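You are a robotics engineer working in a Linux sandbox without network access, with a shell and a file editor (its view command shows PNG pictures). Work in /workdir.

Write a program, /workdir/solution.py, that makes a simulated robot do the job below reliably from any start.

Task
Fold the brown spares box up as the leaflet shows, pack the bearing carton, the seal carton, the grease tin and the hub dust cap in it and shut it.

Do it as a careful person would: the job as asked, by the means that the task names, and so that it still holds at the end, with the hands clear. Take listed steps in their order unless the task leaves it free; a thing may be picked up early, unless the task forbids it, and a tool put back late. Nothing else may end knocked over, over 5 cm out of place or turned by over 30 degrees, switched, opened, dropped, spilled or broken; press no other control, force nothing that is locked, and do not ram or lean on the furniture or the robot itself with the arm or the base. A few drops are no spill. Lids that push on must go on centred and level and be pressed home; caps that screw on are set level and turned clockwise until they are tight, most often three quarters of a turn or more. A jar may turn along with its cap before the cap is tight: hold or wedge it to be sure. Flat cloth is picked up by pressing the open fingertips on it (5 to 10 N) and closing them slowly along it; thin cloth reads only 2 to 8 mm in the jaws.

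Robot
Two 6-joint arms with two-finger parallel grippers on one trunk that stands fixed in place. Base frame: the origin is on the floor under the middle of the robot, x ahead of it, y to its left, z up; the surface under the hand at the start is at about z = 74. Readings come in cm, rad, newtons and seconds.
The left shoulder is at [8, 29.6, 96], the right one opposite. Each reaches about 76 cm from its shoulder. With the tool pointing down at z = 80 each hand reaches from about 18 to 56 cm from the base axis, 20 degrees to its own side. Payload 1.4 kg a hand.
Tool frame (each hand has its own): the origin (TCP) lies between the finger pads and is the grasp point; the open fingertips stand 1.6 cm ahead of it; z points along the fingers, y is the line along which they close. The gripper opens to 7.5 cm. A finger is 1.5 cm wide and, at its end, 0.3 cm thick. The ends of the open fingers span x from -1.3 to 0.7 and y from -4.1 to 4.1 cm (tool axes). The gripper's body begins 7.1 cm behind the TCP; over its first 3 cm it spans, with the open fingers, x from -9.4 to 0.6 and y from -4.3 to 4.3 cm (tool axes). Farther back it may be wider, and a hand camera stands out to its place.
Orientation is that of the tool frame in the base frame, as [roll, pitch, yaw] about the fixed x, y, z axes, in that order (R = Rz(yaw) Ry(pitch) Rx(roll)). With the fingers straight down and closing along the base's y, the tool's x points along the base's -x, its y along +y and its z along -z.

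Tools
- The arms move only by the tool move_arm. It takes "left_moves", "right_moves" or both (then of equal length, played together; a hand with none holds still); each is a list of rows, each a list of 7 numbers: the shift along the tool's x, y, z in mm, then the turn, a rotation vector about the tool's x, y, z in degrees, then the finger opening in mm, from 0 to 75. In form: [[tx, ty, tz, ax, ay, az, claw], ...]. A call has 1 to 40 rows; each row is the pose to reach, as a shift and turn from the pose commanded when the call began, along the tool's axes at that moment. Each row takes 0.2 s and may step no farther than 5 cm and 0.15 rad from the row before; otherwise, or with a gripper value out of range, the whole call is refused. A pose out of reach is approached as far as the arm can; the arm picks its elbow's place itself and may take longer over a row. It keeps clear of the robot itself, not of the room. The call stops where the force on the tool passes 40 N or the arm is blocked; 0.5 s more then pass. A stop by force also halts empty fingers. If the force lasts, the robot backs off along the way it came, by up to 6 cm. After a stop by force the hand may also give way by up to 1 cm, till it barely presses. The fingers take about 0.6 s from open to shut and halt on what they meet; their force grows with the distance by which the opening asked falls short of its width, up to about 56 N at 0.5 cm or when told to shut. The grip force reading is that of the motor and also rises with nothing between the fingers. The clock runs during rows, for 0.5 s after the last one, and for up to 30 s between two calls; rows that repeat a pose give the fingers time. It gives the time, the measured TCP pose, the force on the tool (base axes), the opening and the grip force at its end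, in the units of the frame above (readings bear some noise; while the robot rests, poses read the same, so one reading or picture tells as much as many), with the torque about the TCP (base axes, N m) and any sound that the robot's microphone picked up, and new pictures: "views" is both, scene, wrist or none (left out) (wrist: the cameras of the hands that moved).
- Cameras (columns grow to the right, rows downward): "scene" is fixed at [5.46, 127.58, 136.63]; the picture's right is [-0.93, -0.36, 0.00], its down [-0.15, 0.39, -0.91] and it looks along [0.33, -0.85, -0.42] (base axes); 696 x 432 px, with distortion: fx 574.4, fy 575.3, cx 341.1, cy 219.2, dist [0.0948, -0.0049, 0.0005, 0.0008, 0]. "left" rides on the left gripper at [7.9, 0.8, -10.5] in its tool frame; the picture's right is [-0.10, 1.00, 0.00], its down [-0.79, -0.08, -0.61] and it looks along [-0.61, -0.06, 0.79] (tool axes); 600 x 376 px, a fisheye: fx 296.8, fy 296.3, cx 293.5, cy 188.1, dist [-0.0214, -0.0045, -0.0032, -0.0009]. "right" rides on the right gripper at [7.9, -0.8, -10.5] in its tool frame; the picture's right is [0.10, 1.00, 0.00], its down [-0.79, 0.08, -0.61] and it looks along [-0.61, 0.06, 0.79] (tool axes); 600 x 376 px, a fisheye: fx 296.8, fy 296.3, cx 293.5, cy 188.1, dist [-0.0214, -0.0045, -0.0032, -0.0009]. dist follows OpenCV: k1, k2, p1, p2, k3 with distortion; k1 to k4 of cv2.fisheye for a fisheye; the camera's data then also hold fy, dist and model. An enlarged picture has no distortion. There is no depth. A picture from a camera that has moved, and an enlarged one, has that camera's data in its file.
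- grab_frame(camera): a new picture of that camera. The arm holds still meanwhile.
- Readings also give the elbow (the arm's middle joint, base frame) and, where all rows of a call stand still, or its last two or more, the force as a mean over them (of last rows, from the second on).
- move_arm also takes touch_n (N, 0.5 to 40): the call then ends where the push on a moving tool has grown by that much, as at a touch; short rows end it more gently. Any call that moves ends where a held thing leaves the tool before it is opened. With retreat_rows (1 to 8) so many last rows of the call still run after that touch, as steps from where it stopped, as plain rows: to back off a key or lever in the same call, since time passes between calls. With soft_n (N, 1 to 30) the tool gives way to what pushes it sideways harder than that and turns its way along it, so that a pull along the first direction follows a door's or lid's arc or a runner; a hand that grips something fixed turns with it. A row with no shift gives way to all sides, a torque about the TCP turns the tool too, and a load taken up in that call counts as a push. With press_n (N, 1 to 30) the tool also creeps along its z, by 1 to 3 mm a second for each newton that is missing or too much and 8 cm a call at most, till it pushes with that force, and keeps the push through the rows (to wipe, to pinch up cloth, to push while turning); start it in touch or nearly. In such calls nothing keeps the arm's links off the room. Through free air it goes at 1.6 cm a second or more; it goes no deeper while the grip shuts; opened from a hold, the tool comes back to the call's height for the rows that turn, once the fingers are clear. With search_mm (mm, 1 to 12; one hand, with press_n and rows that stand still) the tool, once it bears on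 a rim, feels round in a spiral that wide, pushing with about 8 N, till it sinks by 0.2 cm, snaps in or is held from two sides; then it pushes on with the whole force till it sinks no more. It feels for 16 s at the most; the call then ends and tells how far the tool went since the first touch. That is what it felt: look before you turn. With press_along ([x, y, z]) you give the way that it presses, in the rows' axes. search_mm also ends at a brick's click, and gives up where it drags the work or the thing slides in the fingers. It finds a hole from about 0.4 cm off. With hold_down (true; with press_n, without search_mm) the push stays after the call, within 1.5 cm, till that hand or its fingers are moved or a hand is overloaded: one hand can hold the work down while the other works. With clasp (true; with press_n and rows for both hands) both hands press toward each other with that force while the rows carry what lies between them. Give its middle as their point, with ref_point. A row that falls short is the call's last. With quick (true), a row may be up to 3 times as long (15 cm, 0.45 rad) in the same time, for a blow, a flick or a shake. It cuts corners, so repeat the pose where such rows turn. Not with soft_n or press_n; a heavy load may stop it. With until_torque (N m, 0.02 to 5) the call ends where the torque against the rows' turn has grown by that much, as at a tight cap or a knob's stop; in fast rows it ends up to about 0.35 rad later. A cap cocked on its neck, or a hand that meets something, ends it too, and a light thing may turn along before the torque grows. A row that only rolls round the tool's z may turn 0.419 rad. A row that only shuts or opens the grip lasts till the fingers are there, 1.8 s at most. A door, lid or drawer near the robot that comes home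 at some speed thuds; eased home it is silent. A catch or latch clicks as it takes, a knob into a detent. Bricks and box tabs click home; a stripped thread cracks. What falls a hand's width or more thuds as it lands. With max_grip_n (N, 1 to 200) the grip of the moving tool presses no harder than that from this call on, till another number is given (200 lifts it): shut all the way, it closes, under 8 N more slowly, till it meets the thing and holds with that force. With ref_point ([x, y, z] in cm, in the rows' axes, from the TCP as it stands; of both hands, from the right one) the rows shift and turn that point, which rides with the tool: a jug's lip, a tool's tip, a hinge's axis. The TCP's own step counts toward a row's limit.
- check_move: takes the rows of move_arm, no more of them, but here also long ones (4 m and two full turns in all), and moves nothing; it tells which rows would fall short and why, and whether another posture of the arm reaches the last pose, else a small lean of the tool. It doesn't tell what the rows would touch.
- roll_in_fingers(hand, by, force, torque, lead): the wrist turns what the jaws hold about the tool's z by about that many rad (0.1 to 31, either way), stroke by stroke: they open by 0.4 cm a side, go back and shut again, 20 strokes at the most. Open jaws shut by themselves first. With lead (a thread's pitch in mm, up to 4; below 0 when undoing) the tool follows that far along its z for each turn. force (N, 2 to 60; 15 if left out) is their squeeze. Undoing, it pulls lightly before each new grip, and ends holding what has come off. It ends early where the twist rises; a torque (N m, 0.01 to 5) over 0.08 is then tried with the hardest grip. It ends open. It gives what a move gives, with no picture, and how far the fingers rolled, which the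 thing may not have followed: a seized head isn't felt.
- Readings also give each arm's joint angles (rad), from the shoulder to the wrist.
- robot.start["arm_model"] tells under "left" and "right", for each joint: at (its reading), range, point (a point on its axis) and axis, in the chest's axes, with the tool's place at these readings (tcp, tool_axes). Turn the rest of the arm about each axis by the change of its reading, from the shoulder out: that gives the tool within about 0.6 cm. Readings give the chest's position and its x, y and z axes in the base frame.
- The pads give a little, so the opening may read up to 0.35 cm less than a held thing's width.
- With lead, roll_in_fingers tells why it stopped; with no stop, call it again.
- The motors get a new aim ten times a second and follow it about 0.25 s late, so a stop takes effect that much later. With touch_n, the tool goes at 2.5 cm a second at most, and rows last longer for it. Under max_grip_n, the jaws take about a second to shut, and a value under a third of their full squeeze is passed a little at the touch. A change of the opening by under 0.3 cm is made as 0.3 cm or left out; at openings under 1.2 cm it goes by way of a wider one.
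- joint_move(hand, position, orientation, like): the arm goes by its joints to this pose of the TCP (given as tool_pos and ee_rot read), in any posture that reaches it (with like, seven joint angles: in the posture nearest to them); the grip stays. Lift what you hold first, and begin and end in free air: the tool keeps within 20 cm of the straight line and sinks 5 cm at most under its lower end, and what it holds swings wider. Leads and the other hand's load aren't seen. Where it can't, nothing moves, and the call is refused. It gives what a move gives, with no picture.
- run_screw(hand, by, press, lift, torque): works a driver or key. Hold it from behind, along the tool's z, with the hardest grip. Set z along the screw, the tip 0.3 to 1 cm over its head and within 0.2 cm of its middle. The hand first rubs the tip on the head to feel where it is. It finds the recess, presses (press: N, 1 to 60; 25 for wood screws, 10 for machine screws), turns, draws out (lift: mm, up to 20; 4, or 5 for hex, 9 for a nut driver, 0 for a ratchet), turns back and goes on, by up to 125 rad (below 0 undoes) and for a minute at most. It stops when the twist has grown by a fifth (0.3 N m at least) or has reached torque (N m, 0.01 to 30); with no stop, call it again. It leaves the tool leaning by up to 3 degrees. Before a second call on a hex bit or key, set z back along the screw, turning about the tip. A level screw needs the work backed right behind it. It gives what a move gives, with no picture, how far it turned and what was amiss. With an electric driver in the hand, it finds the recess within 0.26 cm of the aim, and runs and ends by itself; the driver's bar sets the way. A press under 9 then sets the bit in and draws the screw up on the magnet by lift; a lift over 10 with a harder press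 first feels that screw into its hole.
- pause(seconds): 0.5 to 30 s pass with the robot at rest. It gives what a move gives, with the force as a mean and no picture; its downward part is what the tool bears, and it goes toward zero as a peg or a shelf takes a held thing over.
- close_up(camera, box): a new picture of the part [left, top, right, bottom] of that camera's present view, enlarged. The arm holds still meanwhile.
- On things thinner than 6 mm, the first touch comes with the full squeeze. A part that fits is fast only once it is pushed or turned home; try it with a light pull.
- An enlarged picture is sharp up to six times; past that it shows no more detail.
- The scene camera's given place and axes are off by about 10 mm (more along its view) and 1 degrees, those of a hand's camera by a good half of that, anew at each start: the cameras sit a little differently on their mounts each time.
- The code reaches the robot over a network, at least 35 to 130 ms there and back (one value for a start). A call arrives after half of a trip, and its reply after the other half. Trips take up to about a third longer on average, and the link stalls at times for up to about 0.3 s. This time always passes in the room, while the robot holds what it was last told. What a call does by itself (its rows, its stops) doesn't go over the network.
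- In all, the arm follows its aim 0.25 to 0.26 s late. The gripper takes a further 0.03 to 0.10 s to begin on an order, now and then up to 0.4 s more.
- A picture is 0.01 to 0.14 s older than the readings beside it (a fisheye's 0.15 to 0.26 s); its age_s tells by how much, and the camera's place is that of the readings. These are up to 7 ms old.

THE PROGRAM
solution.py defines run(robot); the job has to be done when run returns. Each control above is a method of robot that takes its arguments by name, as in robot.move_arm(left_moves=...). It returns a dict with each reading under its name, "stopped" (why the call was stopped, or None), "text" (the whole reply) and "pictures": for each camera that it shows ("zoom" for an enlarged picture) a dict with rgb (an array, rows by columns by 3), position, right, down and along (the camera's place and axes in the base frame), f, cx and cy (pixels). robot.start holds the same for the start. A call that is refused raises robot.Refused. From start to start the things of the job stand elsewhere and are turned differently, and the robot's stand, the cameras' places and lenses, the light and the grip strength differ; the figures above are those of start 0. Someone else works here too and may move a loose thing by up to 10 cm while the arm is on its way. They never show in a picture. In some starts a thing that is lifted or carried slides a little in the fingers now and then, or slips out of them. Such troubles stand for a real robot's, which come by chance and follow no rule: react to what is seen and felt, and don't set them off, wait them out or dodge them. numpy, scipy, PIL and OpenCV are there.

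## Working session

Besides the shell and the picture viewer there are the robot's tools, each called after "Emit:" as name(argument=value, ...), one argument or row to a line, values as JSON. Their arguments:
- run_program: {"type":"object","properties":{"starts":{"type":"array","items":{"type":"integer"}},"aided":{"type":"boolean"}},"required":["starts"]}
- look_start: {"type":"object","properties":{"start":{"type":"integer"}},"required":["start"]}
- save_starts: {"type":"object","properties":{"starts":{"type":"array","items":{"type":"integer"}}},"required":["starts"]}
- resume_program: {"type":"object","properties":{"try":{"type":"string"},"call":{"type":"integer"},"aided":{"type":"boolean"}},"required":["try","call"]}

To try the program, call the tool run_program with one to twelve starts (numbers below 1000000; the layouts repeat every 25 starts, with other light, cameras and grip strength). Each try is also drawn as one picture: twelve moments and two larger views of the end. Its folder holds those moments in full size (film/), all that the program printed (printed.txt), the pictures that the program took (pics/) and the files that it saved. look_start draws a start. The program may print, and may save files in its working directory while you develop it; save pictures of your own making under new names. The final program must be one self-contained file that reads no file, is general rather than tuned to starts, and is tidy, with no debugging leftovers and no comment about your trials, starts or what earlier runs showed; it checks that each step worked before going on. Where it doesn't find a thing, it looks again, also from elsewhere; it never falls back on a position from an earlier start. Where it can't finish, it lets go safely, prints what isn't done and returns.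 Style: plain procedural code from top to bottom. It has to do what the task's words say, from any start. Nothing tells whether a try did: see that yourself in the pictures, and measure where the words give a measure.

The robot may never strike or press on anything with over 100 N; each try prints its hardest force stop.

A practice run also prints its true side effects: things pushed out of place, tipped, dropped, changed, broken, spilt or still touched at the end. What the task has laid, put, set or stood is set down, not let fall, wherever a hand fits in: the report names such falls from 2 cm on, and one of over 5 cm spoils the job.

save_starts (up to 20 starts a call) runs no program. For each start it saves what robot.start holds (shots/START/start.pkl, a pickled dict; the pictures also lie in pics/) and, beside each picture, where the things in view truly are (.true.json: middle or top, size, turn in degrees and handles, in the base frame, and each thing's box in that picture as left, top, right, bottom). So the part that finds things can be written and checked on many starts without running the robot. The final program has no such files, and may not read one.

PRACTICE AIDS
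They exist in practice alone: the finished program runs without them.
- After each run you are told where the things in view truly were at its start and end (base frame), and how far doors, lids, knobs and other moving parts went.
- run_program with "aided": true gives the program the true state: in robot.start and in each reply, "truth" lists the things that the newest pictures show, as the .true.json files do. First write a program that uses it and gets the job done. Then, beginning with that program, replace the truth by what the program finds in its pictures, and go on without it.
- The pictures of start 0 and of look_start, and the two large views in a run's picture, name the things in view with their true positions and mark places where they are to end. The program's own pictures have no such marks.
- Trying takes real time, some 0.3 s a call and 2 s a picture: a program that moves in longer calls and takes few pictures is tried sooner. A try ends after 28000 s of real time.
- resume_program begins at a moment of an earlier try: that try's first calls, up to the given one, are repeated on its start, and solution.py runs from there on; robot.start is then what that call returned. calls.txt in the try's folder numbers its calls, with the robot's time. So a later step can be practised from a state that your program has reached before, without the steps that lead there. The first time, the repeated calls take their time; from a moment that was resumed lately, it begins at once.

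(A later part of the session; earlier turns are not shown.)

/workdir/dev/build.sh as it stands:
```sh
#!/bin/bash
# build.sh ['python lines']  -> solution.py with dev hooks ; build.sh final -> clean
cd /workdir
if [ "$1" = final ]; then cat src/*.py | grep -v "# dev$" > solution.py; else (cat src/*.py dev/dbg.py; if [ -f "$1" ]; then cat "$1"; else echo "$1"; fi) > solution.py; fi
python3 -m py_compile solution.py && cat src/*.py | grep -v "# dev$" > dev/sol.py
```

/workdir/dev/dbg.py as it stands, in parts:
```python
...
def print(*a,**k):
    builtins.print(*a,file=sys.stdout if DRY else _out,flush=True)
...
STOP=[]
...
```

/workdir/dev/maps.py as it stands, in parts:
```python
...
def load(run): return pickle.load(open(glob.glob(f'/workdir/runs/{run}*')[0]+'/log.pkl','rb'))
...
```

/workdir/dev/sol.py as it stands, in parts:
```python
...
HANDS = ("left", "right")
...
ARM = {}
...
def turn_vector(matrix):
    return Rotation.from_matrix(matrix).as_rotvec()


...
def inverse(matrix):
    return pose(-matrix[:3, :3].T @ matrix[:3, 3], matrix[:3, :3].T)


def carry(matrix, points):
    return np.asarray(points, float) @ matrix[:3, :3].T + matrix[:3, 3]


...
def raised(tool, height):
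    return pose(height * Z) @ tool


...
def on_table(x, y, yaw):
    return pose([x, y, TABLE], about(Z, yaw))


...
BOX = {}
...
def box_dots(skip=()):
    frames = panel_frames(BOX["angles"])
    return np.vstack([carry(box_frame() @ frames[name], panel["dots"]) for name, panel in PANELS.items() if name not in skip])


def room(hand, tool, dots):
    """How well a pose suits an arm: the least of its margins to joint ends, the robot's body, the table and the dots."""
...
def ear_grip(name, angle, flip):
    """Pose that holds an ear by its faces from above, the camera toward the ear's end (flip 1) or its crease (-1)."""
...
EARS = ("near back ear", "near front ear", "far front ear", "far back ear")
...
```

Emit:
resume_program(
  try="057_start8",
  call=95,
  aided=true,
)

```text
start 8: the program ran to its end; ended at 1731 s after 611 calls; force stops 2, the hardest at 40 N; side effects: none; picture: runs/058_start8/film.png
truly, at the start (base frame, cm): brown spares box middle [44.7, 5.0, 74.1], turned 176.0 degrees; bearing carton middle [57.9, 33.8, 75.0], turned -130.0 degrees; brown spares box inside top [44.7, 4.8, 74.3], turned 176.0 degrees; seal carton middle [35.3, 32.0, 74.9], turned -110.0 degrees; grease tin middle [41.4, -41.4, 75.1], turned 3.0 degrees; hub dust cap middle [50.4, -45.9, 75.1], turned -155.0 degrees; brown spares box right back ear middle [32.5, -5.9, 74.1], turned to 0.0 degrees (shut 90.0, open 0.0); brown spares box right lid wing middle [32.7, -17.7, 74.1], turned to 0.0 degrees (shut 90.0, open 0.0); brown spares box back wall middle [43.8, -6.8, 74.1], turned to -0.0 degrees (shut 90.0, open 0.0); brown spares box lid middle [43.0, -18.1, 74.1], turned to 0.0 degrees (shut 90.0, open 0.0); brown spares box right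 side middle [33.4, 5.8, 74.1], turned to 0.0 degrees (shut 90.0, open 0.0); brown spares box lid flap middle [42.2, -28.9, 74.1], turned to 0.0 degrees (shut 90.0, open 0.0); brown spares box left lid wing middle [53.2, -19.2, 74.1], turned to 0.0 degrees (shut 90.0, open 0.0); brown spares box left back ear middle [55.1, -7.6, 74.1], turned to 0.0 degrees (shut 90.0, open 0.0); brown spares box right front ear middle [34.3, 17.5, 74.1], turned to -0.0 degrees (shut 90.0, open 0.0); brown spares box left side middle [56.0, 4.1, 74.1], turned to 0.0 degrees (shut 90.0, open 0.0)
truly, at the end (base frame, cm): brown spares box middle [39.0, 5.2, 74.1], turned -158.0 degrees; bearing carton middle [40.2, 10.5, 75.3], turned -159.0 degrees; seal carton middle [33.8, 8.0, 75.2], turned -158.0 degrees; grease tin middle [42.2, 3.4, 75.3], turned 47.0 degrees; hub dust cap middle [35.4, 2.9, 75.4], turned -124.0 degrees; brown spares box wall top middle [35.6, 13.3, 79.6], turned to 72.3 degrees (shut 90.0, open 0.0); brown spares box front wall middle [35.5, 13.6, 76.8], turned to 89.8 degrees (shut 90.0, open 0.0); brown spares box inner wall middle [35.8, 13.0, 77.0], turned to 106.6 degrees (shut 90.0, open 0.0); brown spares box lid flap middle [36.9, 10.2, 81.1], turned to 49.9 degrees (shut 90.0, open 0.0); brown spares box right back ear middle [33.5, -3.5, 76.8], turned to 172.0 degrees (shut 90.0, open 0.0); brown spares box left side middle [47.1, 8.5, 76.8], turned to 88.1 degrees (shut 90.0, open 0.0); brown spares box right lid wing middle [33.5, -1.3, 78.2], turned to 108.6 degrees (shut 90.0, open 0.0); brown spares box right side middle [30.9, 1.9, 76.8], turned to 88.1 degrees (shut 90.0, open 0.0); brown spares box back wall middle [43.2, -5.1, 76.0], turned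 to 42.7 degrees (shut 90.0, open 0.0); brown spares box lid middle [40.8, 0.8, 80.0], turned to 121.9 degrees (shut 90.0, open 0.0); brown spares box left lid wing middle [47.4, 4.4, 78.2], turned to 108.8 degrees (shut 90.0, open 0.0)
truly, parts that move: brown spares box right back ear turns from 90 (shut) to 0 (open) degrees: 0 at the start, -34.7 to 172 on the way, 172 at the end; brown spares box right lid wing turns from 90 (shut) to 0 (open) degrees: 0 at the start, 0 to 152.7 on the way, 108.6 at the end; brown spares box back wall turns from 90 (shut) to 0 (open) degrees: -0 at the start, -3.6 to 49.2 on the way, 42.7 at the end; brown spares box lid turns from 90 (shut) to 0 (open) degrees: 0 at the start, -0.2 to 126.5 on the way, 121.9 at the end; brown spares box right side turns from 90 (shut) to 0 (open) degrees: 0 at the start, 0 to 149.8 on the way, 88.1 at the end; brown spares box lid flap turns from 90 (shut) to 0 (open) degrees: 0 at the start, -9.5 to 99.4 on the way, 49.9 at the end; brown spares box left lid wing turns from 90 (shut) to 0 (open) degrees: 0 at the start, 0 to 153.3 on the way, 108.8 at the end; brown spares box left back ear turns from 90 (shut) to 0 (open) degrees: 0 at the start, -40.7 to 172 on the way, 172 at the end
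```

```bash
cd /workdir; W=200 dev/o
```

```text
/workdir/runs/058_start8
[95] park bearing carton
[97] bearing carton 67.5,38.4 err -0.2,0.2,5 score 1.47 q 1.00
  grip bearing carton 3.0 -44 48
[100] bearing carton 68.0,38.0 err 0.3,-0.2,-0 score 0.00 q 1.00
  park bearing carton 3.7 [51 38]
cut short: stopped in row 2 (left hand): the force on the tool passed its limit at 40 N (the readings are from after the stop); the commanded pose is now the measured one
Trying again: a move was cut short: stopped in row 2 (left hand): the force on the tool passed its limit at 40 N (the readings are from after the stop); the commanded pose is now the measured one.
[114] t253 park bearing carton: 45.4,4.8,176 err -0.0,-0.0,0.2 sh 0.98 
  survey bearing carton [50.  37.6] 1.24 next 1.00
  survey seal carton [36.  31.2] 1.44 next 1.00
  survey grease tin [ 42.  -41.2] 1.33 next 0.97
  survey hub dust cap [ 50.8 -45.6] 1.05 next 0.63
[133] park seal carton
[135] seal carton 36.1,31.9 err -0.1,0.0,0 score 1.50 q 0.99
  grip seal carton 3.0 -24 12
[138] seal carton 36.1,31.9 err -0.1,0.0,0 score 0.00 q 0.91
  park seal carton 3.8 [39 43]
[150] t323 park seal carton: 45.4,4.8,176 err -0.0,-0.0,0.2 sh 0.98 
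  slide left (0, -17.7) 1
  slide right (-10.4, 26) 1
[160] t351 the near side wall: 43.5,-2.8,144 err -0.0,-0.0,0.7 sh 0.98 nFe=0(0) nBe=0(0) nS=1(0)
  slide left (0, -17.7) 1
  slide right (-10.4, 26) 1
[170] t374 the near side wall: 42.7,-3.0,138 err -0.0,-0.0,0.1 sh 0.97 nFe=0(0) nBe=1(0) nS=2(0)
  way near side right [0, -1] 10 0 5.0
    check right [0.3 0.4 0. ] gain 179
    (182) pinched: box 41.9,-2.7,138 nS=59 | r tip(8.3 0.7 0.3) F(-1 -1 -12) o4.78
[188] t411 the near side wall: 42.5,-2.9,138 err -0.1,-0.0,0.4 sh 0.98 nFe=0(0) nBe=3(0) nS=26(27)
  way near side right [0, -1] 15 0 2.9
    check right [-0.   0.1 -0.4] gain 406
    (197) hard: box 42.8,-2.6,138 nFe=-34 nBe=-35 nS=150 | r tip(4.6 -0.2 1.4) F(-5 -1 -23) o0.22
[203] t451 the near side wall: 42.4,-2.4,139 err -0.0,-0.1,0.7 sh 0.98 nFe=0(-16) nBe=-14(-16) nS=90(88)
  way near side left [0, -1] 0 0 6.0
    check left [ 0.  -0.   0.4] gain 50
[213] t479 the far side wall: 41.9,-3.0,134 err -0.1,-0.1,0.7 sh 0.95 nFe=0(-16) fFe=0(0) fBe=0(0) fS=0(0)
  way far side right [0, -1] 0 -4 5.6
    check right [0.3 0.1 0. ] gain 505
cut short: stopped in row 3 (right hand): the force on the tool passed its limit at 40 N (the readings are from after the stop); the commanded pose is now the measured one
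Trying again: a move was cut short: stopped in row 3 (right hand): the force on the tool passed its limit at 40 N (the readings are from after the stop); the commanded pose is now the measured one.
[226] t506 the far side wall: 41.9,-2.8,135 err -0.1,0.0,-0.2 sh 0.97 nFe=0(-16) fFe=0(0) fBe=0(0) fS=0(1)
  way far side right [0, -1] 0 -4 5.6
    check right [ 0.1  0.  -0.2] gain 240
    (238) pinched: box 41.2,-2.5,135 fS=59 | r tip(-8.1 3.5 0.2) F(0 0 -11) o4.85
[244] t543 the far side wall: 41.7,-2.7,135 err -0.1,0.0,0.8 sh 0.98 nFe=0(-16) fFe=2(0) fBe=2(0) fS=25(27)
  way far side right [0, -1] 15 0 2.8
    check right [ 0.  -0.   0.3] gain 51
Trying again: the right hand missed the card.
[256] t570 the far side wall: 40.4,-1.9,136 err -0.1,0.1,0.4 sh 0.98 nFe=0(-16) fFe=2(0) fBe=0(0) fS=26(28)
  way far side right [0, -1] 15 0 2.8
    check right [-0.2 -0.3  0. ] gain 71
    (265) hard: box 39.6,-1.5,136 nFe=-16 fFe=-40 fBe=-41 fS=151 | r tip(-4.9 -0.2 1.2) F(5 -1 -23) o0.24
[271] t611 the far side wall: 40.7,-2.0,135 err -0.1,0.1,0.2 sh 0.97 nFe=0(-16) fFe=-20(-19) fBe=-20(-20) fS=89(89)
  way wall top left [-1, 0] 10 -2 4.8
    check left [ 0.3  0.1 -0.3] gain 2274
    (283) pinched: box 40.4,-1.7,134 nFe=-16 inn=22 | l tip(1.7 -15.2 0.1) F(0 2 -12) o4.93
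[288] t647 lifting the inner wall: 41.1,-1.5,135 err -0.1,0.1,-0.1 sh 0.93 nFe=0(-16) inn=20(22)
  way near side left [0, 1] 0 0 6.0
  way far side right [0, -1] 15 -4 5.0
    check left [0.2 0.3 0.7] gain 1023
[298] t675 the ears: 40.4,4.1,166 err 0.1,0.1,-0.1 sh 0.96 nFe=0(-16) fFe=-18(-19) nBe=-18(-16) fBe=-17(-20)
    check right [-0.  -0.   0.2] gain 157
  ear near back ear left -1 160
  ear near front ear left -1 152
  ear far front ear left 1 152
[320] t759 the ears: 40.7,4.1,165 err 0.2,0.1,0.5 sh 0.98 nFe=80(80) fFe=80(80) nBe=88(83) fBe=-20(-19)
    check left [-0.1 -0.   0.4] gain 358
  ear far back ear right 1 152
[334] t799 the ears: 40.6,3.9,165 err 0.1,-0.1,0.5 sh 0.97 nFe=80(80) fFe=80(80) nBe=88(83) fBe=81(80)
    check left [-0.3 -0.1 -0.2] gain 1071
    (348) front up: box 40.3,4.9,166 nFe=88 fFe=88 nBe=82 fBe=76 nS=83 fS=83 F=83 inn=26 | l tip(-0.5 -9.6 9.9) F(1 5 1) o0.2
[354] t845 the front wall: 41.2,4.9,165 err 0.2,0.1,-0.4 sh 0.98 F=41(39) inn=58(59)
    check left [-0.2  0.1  0.3] gain 497
    (365) pinched: box 40.3,4.9,166 nFe=90 fFe=90 nBe=82 fBe=73 F=91 top=54 inn=124 | l tip(3.9 -8.8 3.3) F(0 -0 -16) o0.83
  ~ 369 heard: click, click
    (370) cycle 7.5: box 40.3,4.9,166 nFe=90 fFe=90 nBe=82 fBe=73 F=90 top=88 inn=92 | l tip(-6.4 -8.9 5.3) F(-0 0 -29) o1.33
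[377] t896 the front wall: 41.0,4.9,166 err 0.0,0.1,0.2 sh 0.98 fBe=81(73) F=90(90) inn=94(92)
  way near side left [0, 1] -15 4 4.0
  way far side left [0, 1] 30 0 4.8
    check left [ 0.  -0.1 -0.3] gain 20
[387] t922 the far lid wing: 30.9,18.0,-134 err -0.2,0.0,0.1 sh 0.98 fBe=81(73) fW=0(0)
  way far lid wing left [0, 1] 20 0 4.0
    check left [0.2 0.  0.4] gain 1423
    (399) pinched: box 30.5,18.1,-134 nBe=82 fBe=73 fW=61 | l tip(-8.5 24.8 0.2) F(1 -0 -13) o4.0
[405] t961 the far lid wing: 31.1,18.0,-134 err -0.2,0.1,0.5 sh 0.98 fBe=81(73) fW=24(28)
  way far lid wing left [0, 1] 30 0 0.5
    check left [-0.3 -0.1  1.2] gain 527
cut short: stopped in row 28 (left hand): the arm was blocked; the commanded pose is now the measured one
Trying again: a move was cut short: stopped in row 28 (left hand): the arm was blocked; the commanded pose is now the measured one.
[420] t1002 the far lid wing: 28.7,18.6,-142 err -0.2,-0.1,0.7 sh 0.98 fBe=81(73) fW=93(92)
  way near side left [0, 1] -15 4 1.9
  way far side left [0, 1] 0 0 6.0
    check left [0.1 0.  0. ] gain 303
[430] t1027 the near lid wing: 30.0,17.8,-134 err -0.2,-0.0,-0.1 sh 0.98 fBe=81(73) nW=0(0)
  way near lid wing left [0, 1] 20 0 4.0
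    check left [ 0.1 -0.1  0. ] gain 95
    (442) pinched: box 29.4,17.8,-135 nBe=82 fBe=73 nW=60 | l tip(8.0 24.7 0.2) F(-1 -0 -12) o4.01
[448] t1066 the near lid wing: 30.0,17.7,-135 err -0.2,0.0,0.6 sh 0.98 fBe=81(73) nW=30(28)
  way near lid wing left [0, 1] 15 -2 0.5
    check left [-0.  -0.1  0.2] gain 92
    (457) hard: box 29.5,17.9,-134 nBe=82 fBe=73 nW=153 | l tip(4.4 23.0 1.1) F(-3 1 -20) o0.24
[463] t1107 the near lid wing: 29.5,17.7,-136 err -0.2,0.1,0.3 sh 0.98 fBe=81(73) nW=90(90)
  way near side right [0, 1] -15 4 3.0
  way far side left [0, 1] 0 -4 5.6
    check left [ 0.2 -0.1 -0.3] gain 1010
[473] t1133 lifting the flap: 39.0,2.0,-158 err -0.1,0.1,0.2 sh 0.98 fBe=81(73) flap=-0(0)
  way lid flap right [-1, 0] 10 -2 4.8
    check right [ 0.1 -0.1  0.3] gain 1559
    (485) pinched: box 38.4,1.9,-158 nBe=82 fBe=73 flap=61 | r tip(1.5 31.6 0.2) F(0 -0 -12) o3.98
cut short: stopped in row 9 (right hand): the held thing left the tool; the commanded pose is now the measured one
[492] t1171 lifting the flap: 39.1,1.9,-158 err 0.0,0.1,0.5 sh 0.98 fBe=81(73) flap=24(28)
    check right [0.2 0.1 0. ] gain 286
[517] t1242 the back wall: 39.2,1.8,-158 err 0.1,-0.1,-0.1 sh 0.95 top=86(79) B=17(4) lid=27(37) flap=45(50)
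[517] pack bearing carton
[520] bearing carton 50.4,38.0 err -0.1,0.2,2 score 1.50 q 1.00
  grip bearing carton 3.0 -0 12
[523] bearing carton 50.4,38.0 err -0.0,0.2,-0 score 0.00 q 1.00
    check left [0.1 0.2 0.5] gain 1772
[532] pack seal carton
[534] seal carton 38.5,42.8 err -0.2,-0.0,-2 score 1.50 q 0.98
  grip seal carton 3.0 -1 12
[537] seal carton 38.5,42.9 err -0.2,0.1,1 score 0.00 q 0.93
    check left [0.1 0.1 0.8] gain 1278
[546] pack grease tin
[549] grease tin 42.2,-41.5 err 0.3,-0.0,0 score 1.50 q 1.00
  grip grease tin 3.0 0 12
[552] grease tin 42.5,-41.7 err 0.6,-0.2,0 score 0.00 q 1.00
    check right [0.1 0.1 0.6] gain 491
[561] pack hub dust cap
[563] hub dust cap 51.2,-45.9 err 0.2,0.1,0 score 1.10 q 0.93
  grip hub dust cap 3.0 0 12
[566] hub dust cap 51.2,-46.0 err 0.2,0.1,0 score 0.00 q 0.82
    check right [-0.1  0.2 -0.7] gain 1043
[579] t1373 pack hub dust cap: 39.2,1.8,-158 err 0.1,-0.1,-0.1 sh 0.80 top=86(79) B=10(4) lid=30(36) flap=58(50)
    check left [-0.1  0.5  0.3] gain 1409
    (587) backed: box 38.3,2.8,-157 nBe=165 fBe=166 top=79 inn=100 B=49 lid=100 flap=50 fW=104 nW=105 | l tip(-0.4 -10.4 2.1) F(0 10 -2) o0.0 r tip(-2.5 7.6 8.2) F(0 -5 -6) o7.24
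    (590) tucked: box 37.1,4.5,-158 nBe=172 fBe=171 top=78 inn=101 B=25 lid=125 flap=75 fW=100 nW=99 | l tip(-0.5 -6.5 8.0) F(-1 3 -0) o3.11
[596] t1425 shutting the lid: 38.4,3.8,-158 err -0.0,0.0,0.8 sh 0.74 nBe=88(103) fBe=81(103) top=86(78) B=20(22) lid=80(78) flap=47(51)
    check left [-0.7  0.1  0.7] gain 908
    (604) backed: box 37.6,4.2,-159 nBe=172 fBe=172 top=78 inn=101 B=30 lid=126 flap=50 fW=100 nW=100 | l tip(-0.6 -9.9 2.7) F(-0 7 -3) o0.0 r tip(-1.2 6.4 8.2) F(-1 -4 -6) o7.29
    (607) tucked: box 37.7,4.4,-158 nBe=172 fBe=172 top=78 inn=101 B=30 lid=125 flap=50 fW=101 nW=100 | l tip(-0.7 -6.5 7.6) F(-1 1 2) o3.09
[613] t1478 shutting the lid: 38.3,4.5,-158 err -0.1,0.2,0.3 sh 0.74 nBe=88(104) fBe=81(104) top=86(78) inn=94(101) B=18(22) lid=84(79) flap=44(51)
  way near side left [0, 1] 30 0 4.5
  way far side left [0, 1] 15 -4 5.0
    check left [ 0.2 -0.1  0.1] gain 1287
[623] t1502 shutting the lid: 39.2,2.9,-159 err -0.0,0.2,0.4 sh 0.73 nBe=88(103) fBe=81(103) top=86(78) inn=94(101) B=17(21) lid=84(78) flap=44(51)
    check left [-0.3  0.1  0.6] gain 633
    (631) backed: box 38.4,3.4,-159 nBe=172 fBe=172 top=78 inn=101 B=29 lid=126 flap=50 fW=100 nW=100 | l tip(-0.5 -9.9 2.7) F(-0 8 -3) o0.0 r tip(-1.2 6.5 8.1) F(-2 -4 -7) o7.24
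    (634) tucked: box 38.4,3.6,-158 nBe=172 fBe=172 top=78 inn=101 B=30 lid=125 flap=50 fW=101 nW=100 | l tip(-0.7 -6.5 7.6) F(-0 1 2) o3.09
[640] t1555 shutting the lid: 39.1,3.6,-158 err 0.0,0.1,0.9 sh 0.75 nBe=88(104) fBe=81(104) top=86(78) inn=94(101) B=20(22) lid=81(79) flap=48(51)
    check left [-0.6  0.  -0.1] gain 896
    (648) backed: box 38.3,4.0,-159 nBe=172 fBe=172 top=78 inn=101 B=30 lid=125 fW=100 nW=100 | l tip(-0.7 -9.8 2.7) F(0 7 -3) o0.0 r tip(-0.9 6.9 7.9) F(-2 -5 -6) o7.24
    (651) tucked: box 38.2,4.8,-159 nBe=172 fBe=172 top=77 inn=102 B=30 lid=125 fW=101 nW=100 | l tip(-0.7 -6.6 7.6) F(-0 2 2) o3.08
[657] t1608 shutting the lid: 39.0,4.3,-159 err 0.1,-0.3,-0.2 sh 0.71 nBe=88(104) fBe=81(104) top=86(77) inn=94(102) B=32(22) lid=71(79) flap=8(51)
    check left [-0.2  0.5 -0.2] gain 1753
    (665) backed: box 38.2,4.9,-159 nBe=172 fBe=172 top=77 inn=102 lid=125 flap=50 fW=100 nW=100 | l tip(-0.6 -10.0 2.8) F(-0 8 -3) o0.0 r tip(-1.1 6.6 8.0) F(-1 -5 -7) o7.24
Trying again: the left hand is at the end of its reach.
[673] t1650 shutting the lid: 39.2,5.0,-158 err 0.1,0.1,-0.1 sh 0.81 nBe=88(172) fBe=81(172) top=86(77) inn=94(102) B=30(30) lid=125(125) flap=50(50) fW=93(100) nW=90(100)
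  way near side left [0, 1] 0 0 6.0
  way far side left [0, 1] 15 4 5.0
    check left [-0.1 -0.2  1.4] gain 1524
Trying again: the left hand missed the card.
[683] t1674 shutting the lid: 39.1,5.0,-158 err 0.1,0.2,0.4 sh 0.91 nBe=88(172) top=86(75) inn=94(104) B=38(39) lid=126(124) flap=50(50) nW=90(109)
  way near side left [0, 1] 0 0 6.0
  way far side left [0, 1] 0 -4 5.6
    check left [ 0.  -0.2  0.6] gain 355
Trying again: the left hand missed the card.
[693] t1698 shutting the lid: 39.3,5.1,-158 err 0.1,0.2,0.5 sh 0.93 nBe=88(172) fBe=81(172) top=86(72) inn=94(107) B=39(41) lid=126(124) flap=50(50) nW=90(112)
  way near side left [0, 1] 0 0 6.0
  way far side left [0, 1] 0 -4 5.6
    check left [-0.  -0.2  1. ] gain 606
Trying again: the left hand missed the card.
[703] t1722 shutting the lid: 39.7,5.3,-158 err 0.0,0.2,0.7 sh 0.92 nBe=88(172) fBe=81(172) top=86(72) inn=94(107) B=40(43) lid=125(122) flap=50(50) fW=93(109) nW=90(109)
Not finished: shutting the lid could not be done.
    (706) end: box 39.0,5.2,-158 nBe=172 top=72 inn=107 B=43 lid=122 fW=109 nW=109 |
calls 706 t 1731 cpu 63
```

```bash
cd /workdir
cat > dev/L <<'EOF'
#!/usr/bin/env python3
# dev/L run first last : calls of a run
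import sys,glob,pickle,numpy as np
sys.path.insert(0,'/workdir/dev')
from sol import *
d=pickle.load(open(glob.glob(f'/workdir/runs/{sys.argv[1]}*')[0]+'/log.pkl','rb'))
g=lambda v,n=1:' '.join(f'{x:.{n}f}' for x in v)
for e in d['log']:
    if int(sys.argv[2])<=e['n']<=int(sys.argv[3]) and 'time_s' in e['r'] and e['name']!='grab_frame':
        r=e['r']; F=inverse(on_table(*e['box']['place'])@np.diag([e['box']['mirror'],1,1,1])) if len(sys.argv)<5 else np.eye(4)
        for h in HANDS:
            m=e['args'].get(h+'_moves')
            if m or e['args'].get('hand')==h:
                T,A=F@e['tool'][h],F@e['aim'][h]
                print(e['n'],f"t{r['time_s']:.0f}",h[0],len(m or []),'tip',g(carry(T,1.6*Z)),'aim',g(carry(A,1.6*Z)),'rot',g(np.degrees(turn_vector(T[:3,:3]@A[:3,:3].T)),0),'F',g(F[:3,:3]@r[h+'_wrist_force'],0),'o',r[h+'_opening'],'q',g(np.delete(r[h+'_joint angles'],2),2),(r['stopped'] or '')[:60])
EOF
chmod +x dev/L; dev/L 058 101 110 base; dev/L 058 215 221; dev/L 058 246 251; dev/L 058 408 415
```

```text
101 t227 l 6 tip 68.3 37.8 75.1 aim 68.3 37.8 74.8 rot 0 -0 -0 F -15 -4 2 o 7.46 q -0.25 1.26 0.84 0.45 0.97 -0.74 
102 t229 l 5 tip 68.3 37.9 75.3 aim 68.3 37.8 74.8 rot 0 -0 0 F -1 0 2 o 5.44 q -0.25 1.27 0.83 0.46 0.97 -0.73 
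103 t230 l 2 tip 67.5 37.6 75.6 aim 68.3 37.8 77.8 rot -1 2 0 F 3 0 -5 o 5.44 q -0.25 1.25 0.83 0.52 0.97 -0.73 
104 t235 l 20 tip 50.4 37.9 77.1 aim 51.4 38.1 78.3 rot -0 2 -0 F 6 3 -5 o 5.42 q -0.17 0.53 2.23 -0.39 1.58 -0.04 
105 t236 l 3 tip 50.6 37.9 75.1 aim 51.4 38.1 75.8 rot -0 2 0 F 0 2 3 o 5.42 q -0.17 0.61 2.24 -0.48 1.58 -0.04 
106 t238 l 4 tip 51.2 38.0 75.0 aim 51.4 38.1 74.8 rot -0 -0 0 F -4 1 10 o 5.41 q -0.17 0.63 2.24 -0.53 1.58 -0.04 
107 t239 l 3 tip 50.9 38.1 74.5 aim 51.4 38.1 74.8 rot 0 1 0 F -0 0 1 o 6.21 q -0.17 0.64 2.24 -0.53 1.58 -0.04 stopped in row 2 (left hand): the force on the tool passed i
108 t241 l 6 tip 48.2 37.3 77.2 aim 48.1 37.5 77.2 rot 0 0 0 F 5 2 -4 o 7.5 q -0.16 0.48 2.36 -0.49 1.59 -0.03 
109 t242 l 5 tip 48.1 37.3 82.1 aim 48.1 37.5 82.2 rot 0 -0 0 F 0 0 -5 o 7.5 q -0.16 0.30 2.33 -0.29 1.59 -0.03 
110 t243 l 0 tip 47.9 37.4 81.9 aim 48.1 37.5 82.2 rot -0 1 0 F 1 -0 -4 o 7.5 q -0.16 0.30 2.33 -0.28 1.59 -0.03 
215 t487 r 17 tip -11.0 4.5 5.0 aim -10.9 4.0 5.2 rot 1 0 1 F 3 11 1 o 7.31 q 0.38 1.01 1.04 1.19 1.47 -0.40 
217 t489 r 3 tip -11.0 4.3 0.7 aim -10.9 4.0 0.9 rot 1 0 1 F -1 -0 2 o 7.31 q 0.38 1.07 1.09 1.06 1.47 -0.40 
218 t492 r 11 tip -11.2 4.0 0.1 aim -10.9 4.0 0.2 rot -0 1 1 F 0 -0 24 o 7.29 q 0.40 1.07 1.13 1.00 1.51 -0.39 
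219 t493 r 6 tip -11.0 3.9 0.3 aim -10.6 4.0 0.2 rot -0 1 1 F -1 -1 0 o 6.34 q 0.40 1.06 1.13 1.01 1.50 -0.39 stopped in row 3 (right hand): the force on the tool passed 
220 t495 r 7 tip -10.9 4.1 3.4 aim -11.1 3.9 4.3 rot 1 0 -0 F 1 -1 -4 o 7.5 q 0.39 1.01 1.09 1.11 1.50 -0.39 
221 t496 r 5 tip -11.1 4.1 8.5 aim -11.1 3.9 9.3 rot 1 0 -0 F 1 1 -3 o 7.5 q 0.39 0.96 0.98 1.27 1.50 -0.39 
246 t552 r 19 tip -13.1 0.8 6.7 aim -13.2 0.6 6.5 rot 0 -0 0 F 8 11 0 o 3.09 q 0.23 1.09 0.84 1.22 1.08 -0.47 
248 t554 r 7 tip -12.3 -0.1 1.5 aim -12.3 0.0 1.3 rot -0 0 0 F -2 0 3 o 3.09 q 0.26 1.15 0.93 1.04 1.08 -0.44 
249 t556 r 4 tip -12.0 -0.2 1.7 aim -12.3 0.0 1.3 rot -0 -1 -1 F -3 1 8 o 1.55 q 0.26 1.15 0.93 1.04 1.06 -0.43 
250 t558 r 6 tip -11.1 -0.1 3.1 aim -9.9 -0.0 3.2 rot -1 1 -1 F -8 -9 4 o 0.66 q 0.29 1.07 1.03 0.99 1.10 -0.40 
251 t560 r 6 tip -12.6 1.4 6.0 aim -12.4 1.0 6.7 rot 1 0 0 F -0 -2 -3 o 2.18 q 0.24 1.03 0.98 1.11 1.10 -0.44 
409 t973 l 7 tip -11.8 25.0 0.9 aim -11.1 24.8 0.9 rot -0 0 0 F 8 -13 2 o 3.04 q 0.24 1.23 0.83 0.80 1.02 -0.38 
410 t974 l 4 tip -11.8 25.4 1.4 aim -11.1 24.8 0.9 rot 0 -0 1 F 1 -4 8 o 1.34 q 0.24 1.23 0.82 0.79 1.01 -0.36 
411 t977 l 6 tip -10.2 25.4 3.2 aim -9.1 24.8 2.5 rot 1 -1 1 F -7 7 8 o 0.22 q 0.27 1.13 0.95 0.73 1.00 -0.33 
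412 t982 l 21 tip -5.8 25.5 1.6 aim -6.0 24.8 1.4 rot 0 1 -1 F 2 0 10 o 0.2 q 0.80 1.05 1.65 -0.39 2.44 -0.74 
413 t988 l 28 tip -5.5 25.6 1.6 aim -6.0 24.8 1.4 rot 0 2 -1 F -0 2 2 o 0.2 q 0.81 1.06 1.65 -0.41 2.45 -0.76 stopped in row 28 (left hand): the arm was blocked; the comm
414 t990 l 6 tip -2.1 23.5 2.6 aim -2.3 23.5 3.2 rot -1 -1 -1 F -1 5 -4 o 1.72 q 0.88 0.97 1.76 -0.37 2.48 -0.69 
415 t992 l 5 tip -2.3 23.2 7.0 aim -2.3 23.5 8.2 rot -2 -1 -1 F -0 3 -4 o 1.7 q 0.87 0.84 1.78 -0.24 2.49 -0.69 
```

```bash
cd /workdir && cat > /tmp/e.py <<'EOF'
import sys,pickle; sys.path.insert(0,'/workdir/dev')
from sol import *
m=pickle.load(open('/workdir/runs/058_start8/marks.pkl','rb'))['marks']; print({k:v['STATE']['stage'] for k,v in m.items() if k>280 and k<520})
m=m[320]; ARM.update(m['ARM']); BOX.update(m['BOX'])
for place in ((40,4.5,167),(40,4.5,175),(40,4.5,183),(39,2.5,202)):
  BOX['place']=np.array(place); print(place); dots=box_dots()
  for name in EARS:
    o=[]
    for hand in HANDS:
        for flip in (1,-1):
            ok=[a for a in range(-20,181,4) if min(room(hand,ear_grip(name,a,flip),dots),room(hand,raised(ear_grip(name,a,flip),3),dots))>0.5]
            o.append(f'{hand[0]}{flip:+d}:{min(ok)}..{max(ok)}'+('' if len(ok)==(max(ok)-min(ok))//4+1 else '*') if ok else f'{hand[0]}{flip:+d}:-')
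    print('  ',name,*o)
EOF
python3 /tmp/e.py; dev/L 058 303 308;  dev/L 058 323 329
```

```text
{288: 'the ears', 298: 'the ears', 320: 'the ears', 334: 'the front wall', 354: 'the front wall', 377: 'the far lid wing', 387: 'the far lid wing', 405: 'the far lid wing', 420: 'the near lid wing', 430: 'the near lid wing', 448: 'the near lid wing', 463: 'lifting the flap', 473: 'lifting the flap', 492: 'the back wall', 517: 'pack bearing carton'}
(40, 4.5, 167)
   near back ear l+1:-20..180* l-1:-20..172 r+1:-20..88 r-1:32..180
   near front ear l+1:-20..180* l-1:-20..180 r+1:- r-1:108..136
   far front ear l+1:-20..180 l-1:-20..180* r+1:- r-1:-
   far back ear l+1:- l-1:176..176 r+1:-20..160 r-1:-20..156*
(40, 4.5, 175)
   near back ear l+1:112..180 l-1:-20..164 r+1:-20..76 r-1:20..180
   near front ear l+1:-20..48 l-1:-12..180 r+1:92..180 r-1:104..144
   far front ear l+1:-20..180 l-1:-20..180* r+1:- r-1:-
   far back ear l+1:- l-1:- r+1:-20..164 r-1:-20..148*
(40, 4.5, 183)
   near back ear l+1:104..180 l-1:-20..156 r+1:-20..64 r-1:12..180
   near front ear l+1:-20..60 l-1:0..180 r+1:100..180 r-1:100..152
   far front ear l+1:-20..180 l-1:-20..180* r+1:- r-1:-
   far back ear l+1:- l-1:- r+1:68..172 r-1:-20..144*
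(39, 2.5, 202)
   near back ear l+1:84..180 l-1:76..136 r+1:-20..180* r-1:-16..180
   near front ear l+1:-12..88 l-1:32..180 r+1:120..180 r-1:4..172
   far front ear l+1:-20..160 l-1:-20..180* r+1:- r-1:-
   far back ear l+1:- l-1:- r+1:- r-1:4..148*
303 t686 r 5 tip 0.2 29.2 0.4 aim 0.0 29.0 0.3 rot 0 -1 -0 F 1 0 15 o 0.0 q 0.01 0.48 2.25 0.36 1.22 -0.14 
304 t694 l 35 tip 9.3 11.3 9.1 aim 9.9 12.0 9.6 rot -1 -0 0 F 5 -7 0 o 3.32 q 1.11 0.68 1.44 1.02 1.62 -1.07 
305 t698 l 10 tip 9.4 11.3 3.1 aim 9.9 12.0 3.6 rot -1 -0 -0 F 1 -0 3 o 0.2 q 1.12 0.78 1.53 0.83 1.62 -1.06 
306 t705 l 33 tip 7.5 6.5 3.3 aim 7.7 5.7 3.8 rot 2 -0 -4 F -7 5 -1 o 0.2 q 0.76 0.60 1.84 0.66 1.55 1.62 
307 t710 l 17 tip 5.1 8.1 7.8 aim 5.8 8.5 8.9 rot -1 -0 0 F -1 -1 -3 o 2.41 q 0.83 0.79 1.30 1.04 1.60 0.62 
308 t714 l 21 tip 8.4 -12.6 9.2 aim 8.8 -12.1 9.7 rot -1 -1 -0 F -7 1 -1 o 3.21 q 0.24 0.25 2.09 0.78 1.57 1.51 
324 t769 l 5 tip -0.3 -11.7 1.0 aim 0.0 -11.0 1.3 rot -1 -1 0 F -1 0 4 o 0.0 q 0.24 0.92 1.40 0.87 1.23 -0.18 
325 t770 l 5 tip -0.6 -11.7 0.2 aim 0.0 -11.0 0.3 rot -1 0 1 F -3 -1 15 o 0.0 q 0.24 0.94 1.40 0.84 1.24 -0.18 
326 t774 r 17 tip -10.3 12.9 9.7 aim -10.3 12.8 9.6 rot 0 -0 -0 F 8 8 -0 o 3.2 q 0.50 0.93 0.99 1.30 1.50 -1.17 
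327 t778 r 10 tip -10.3 12.8 3.8 aim -10.3 12.8 3.6 rot -0 -0 0 F -0 2 4 o 0.22 q 0.50 0.99 1.12 1.11 1.49 -1.17 
328 t785 r 33 tip -7.0 5.3 4.1 aim -6.8 5.0 3.8 rot 1 1 0 F 3 3 1 o 0.22 q 0.49 1.00 1.08 1.15 1.51 1.84 
329 t790 r 17 tip -4.8 9.0 8.3 aim -4.8 9.0 8.9 rot 0 0 -0 F 1 -1 -3 o 2.41 q 0.49 0.96 0.99 1.28 1.51 0.71 
```

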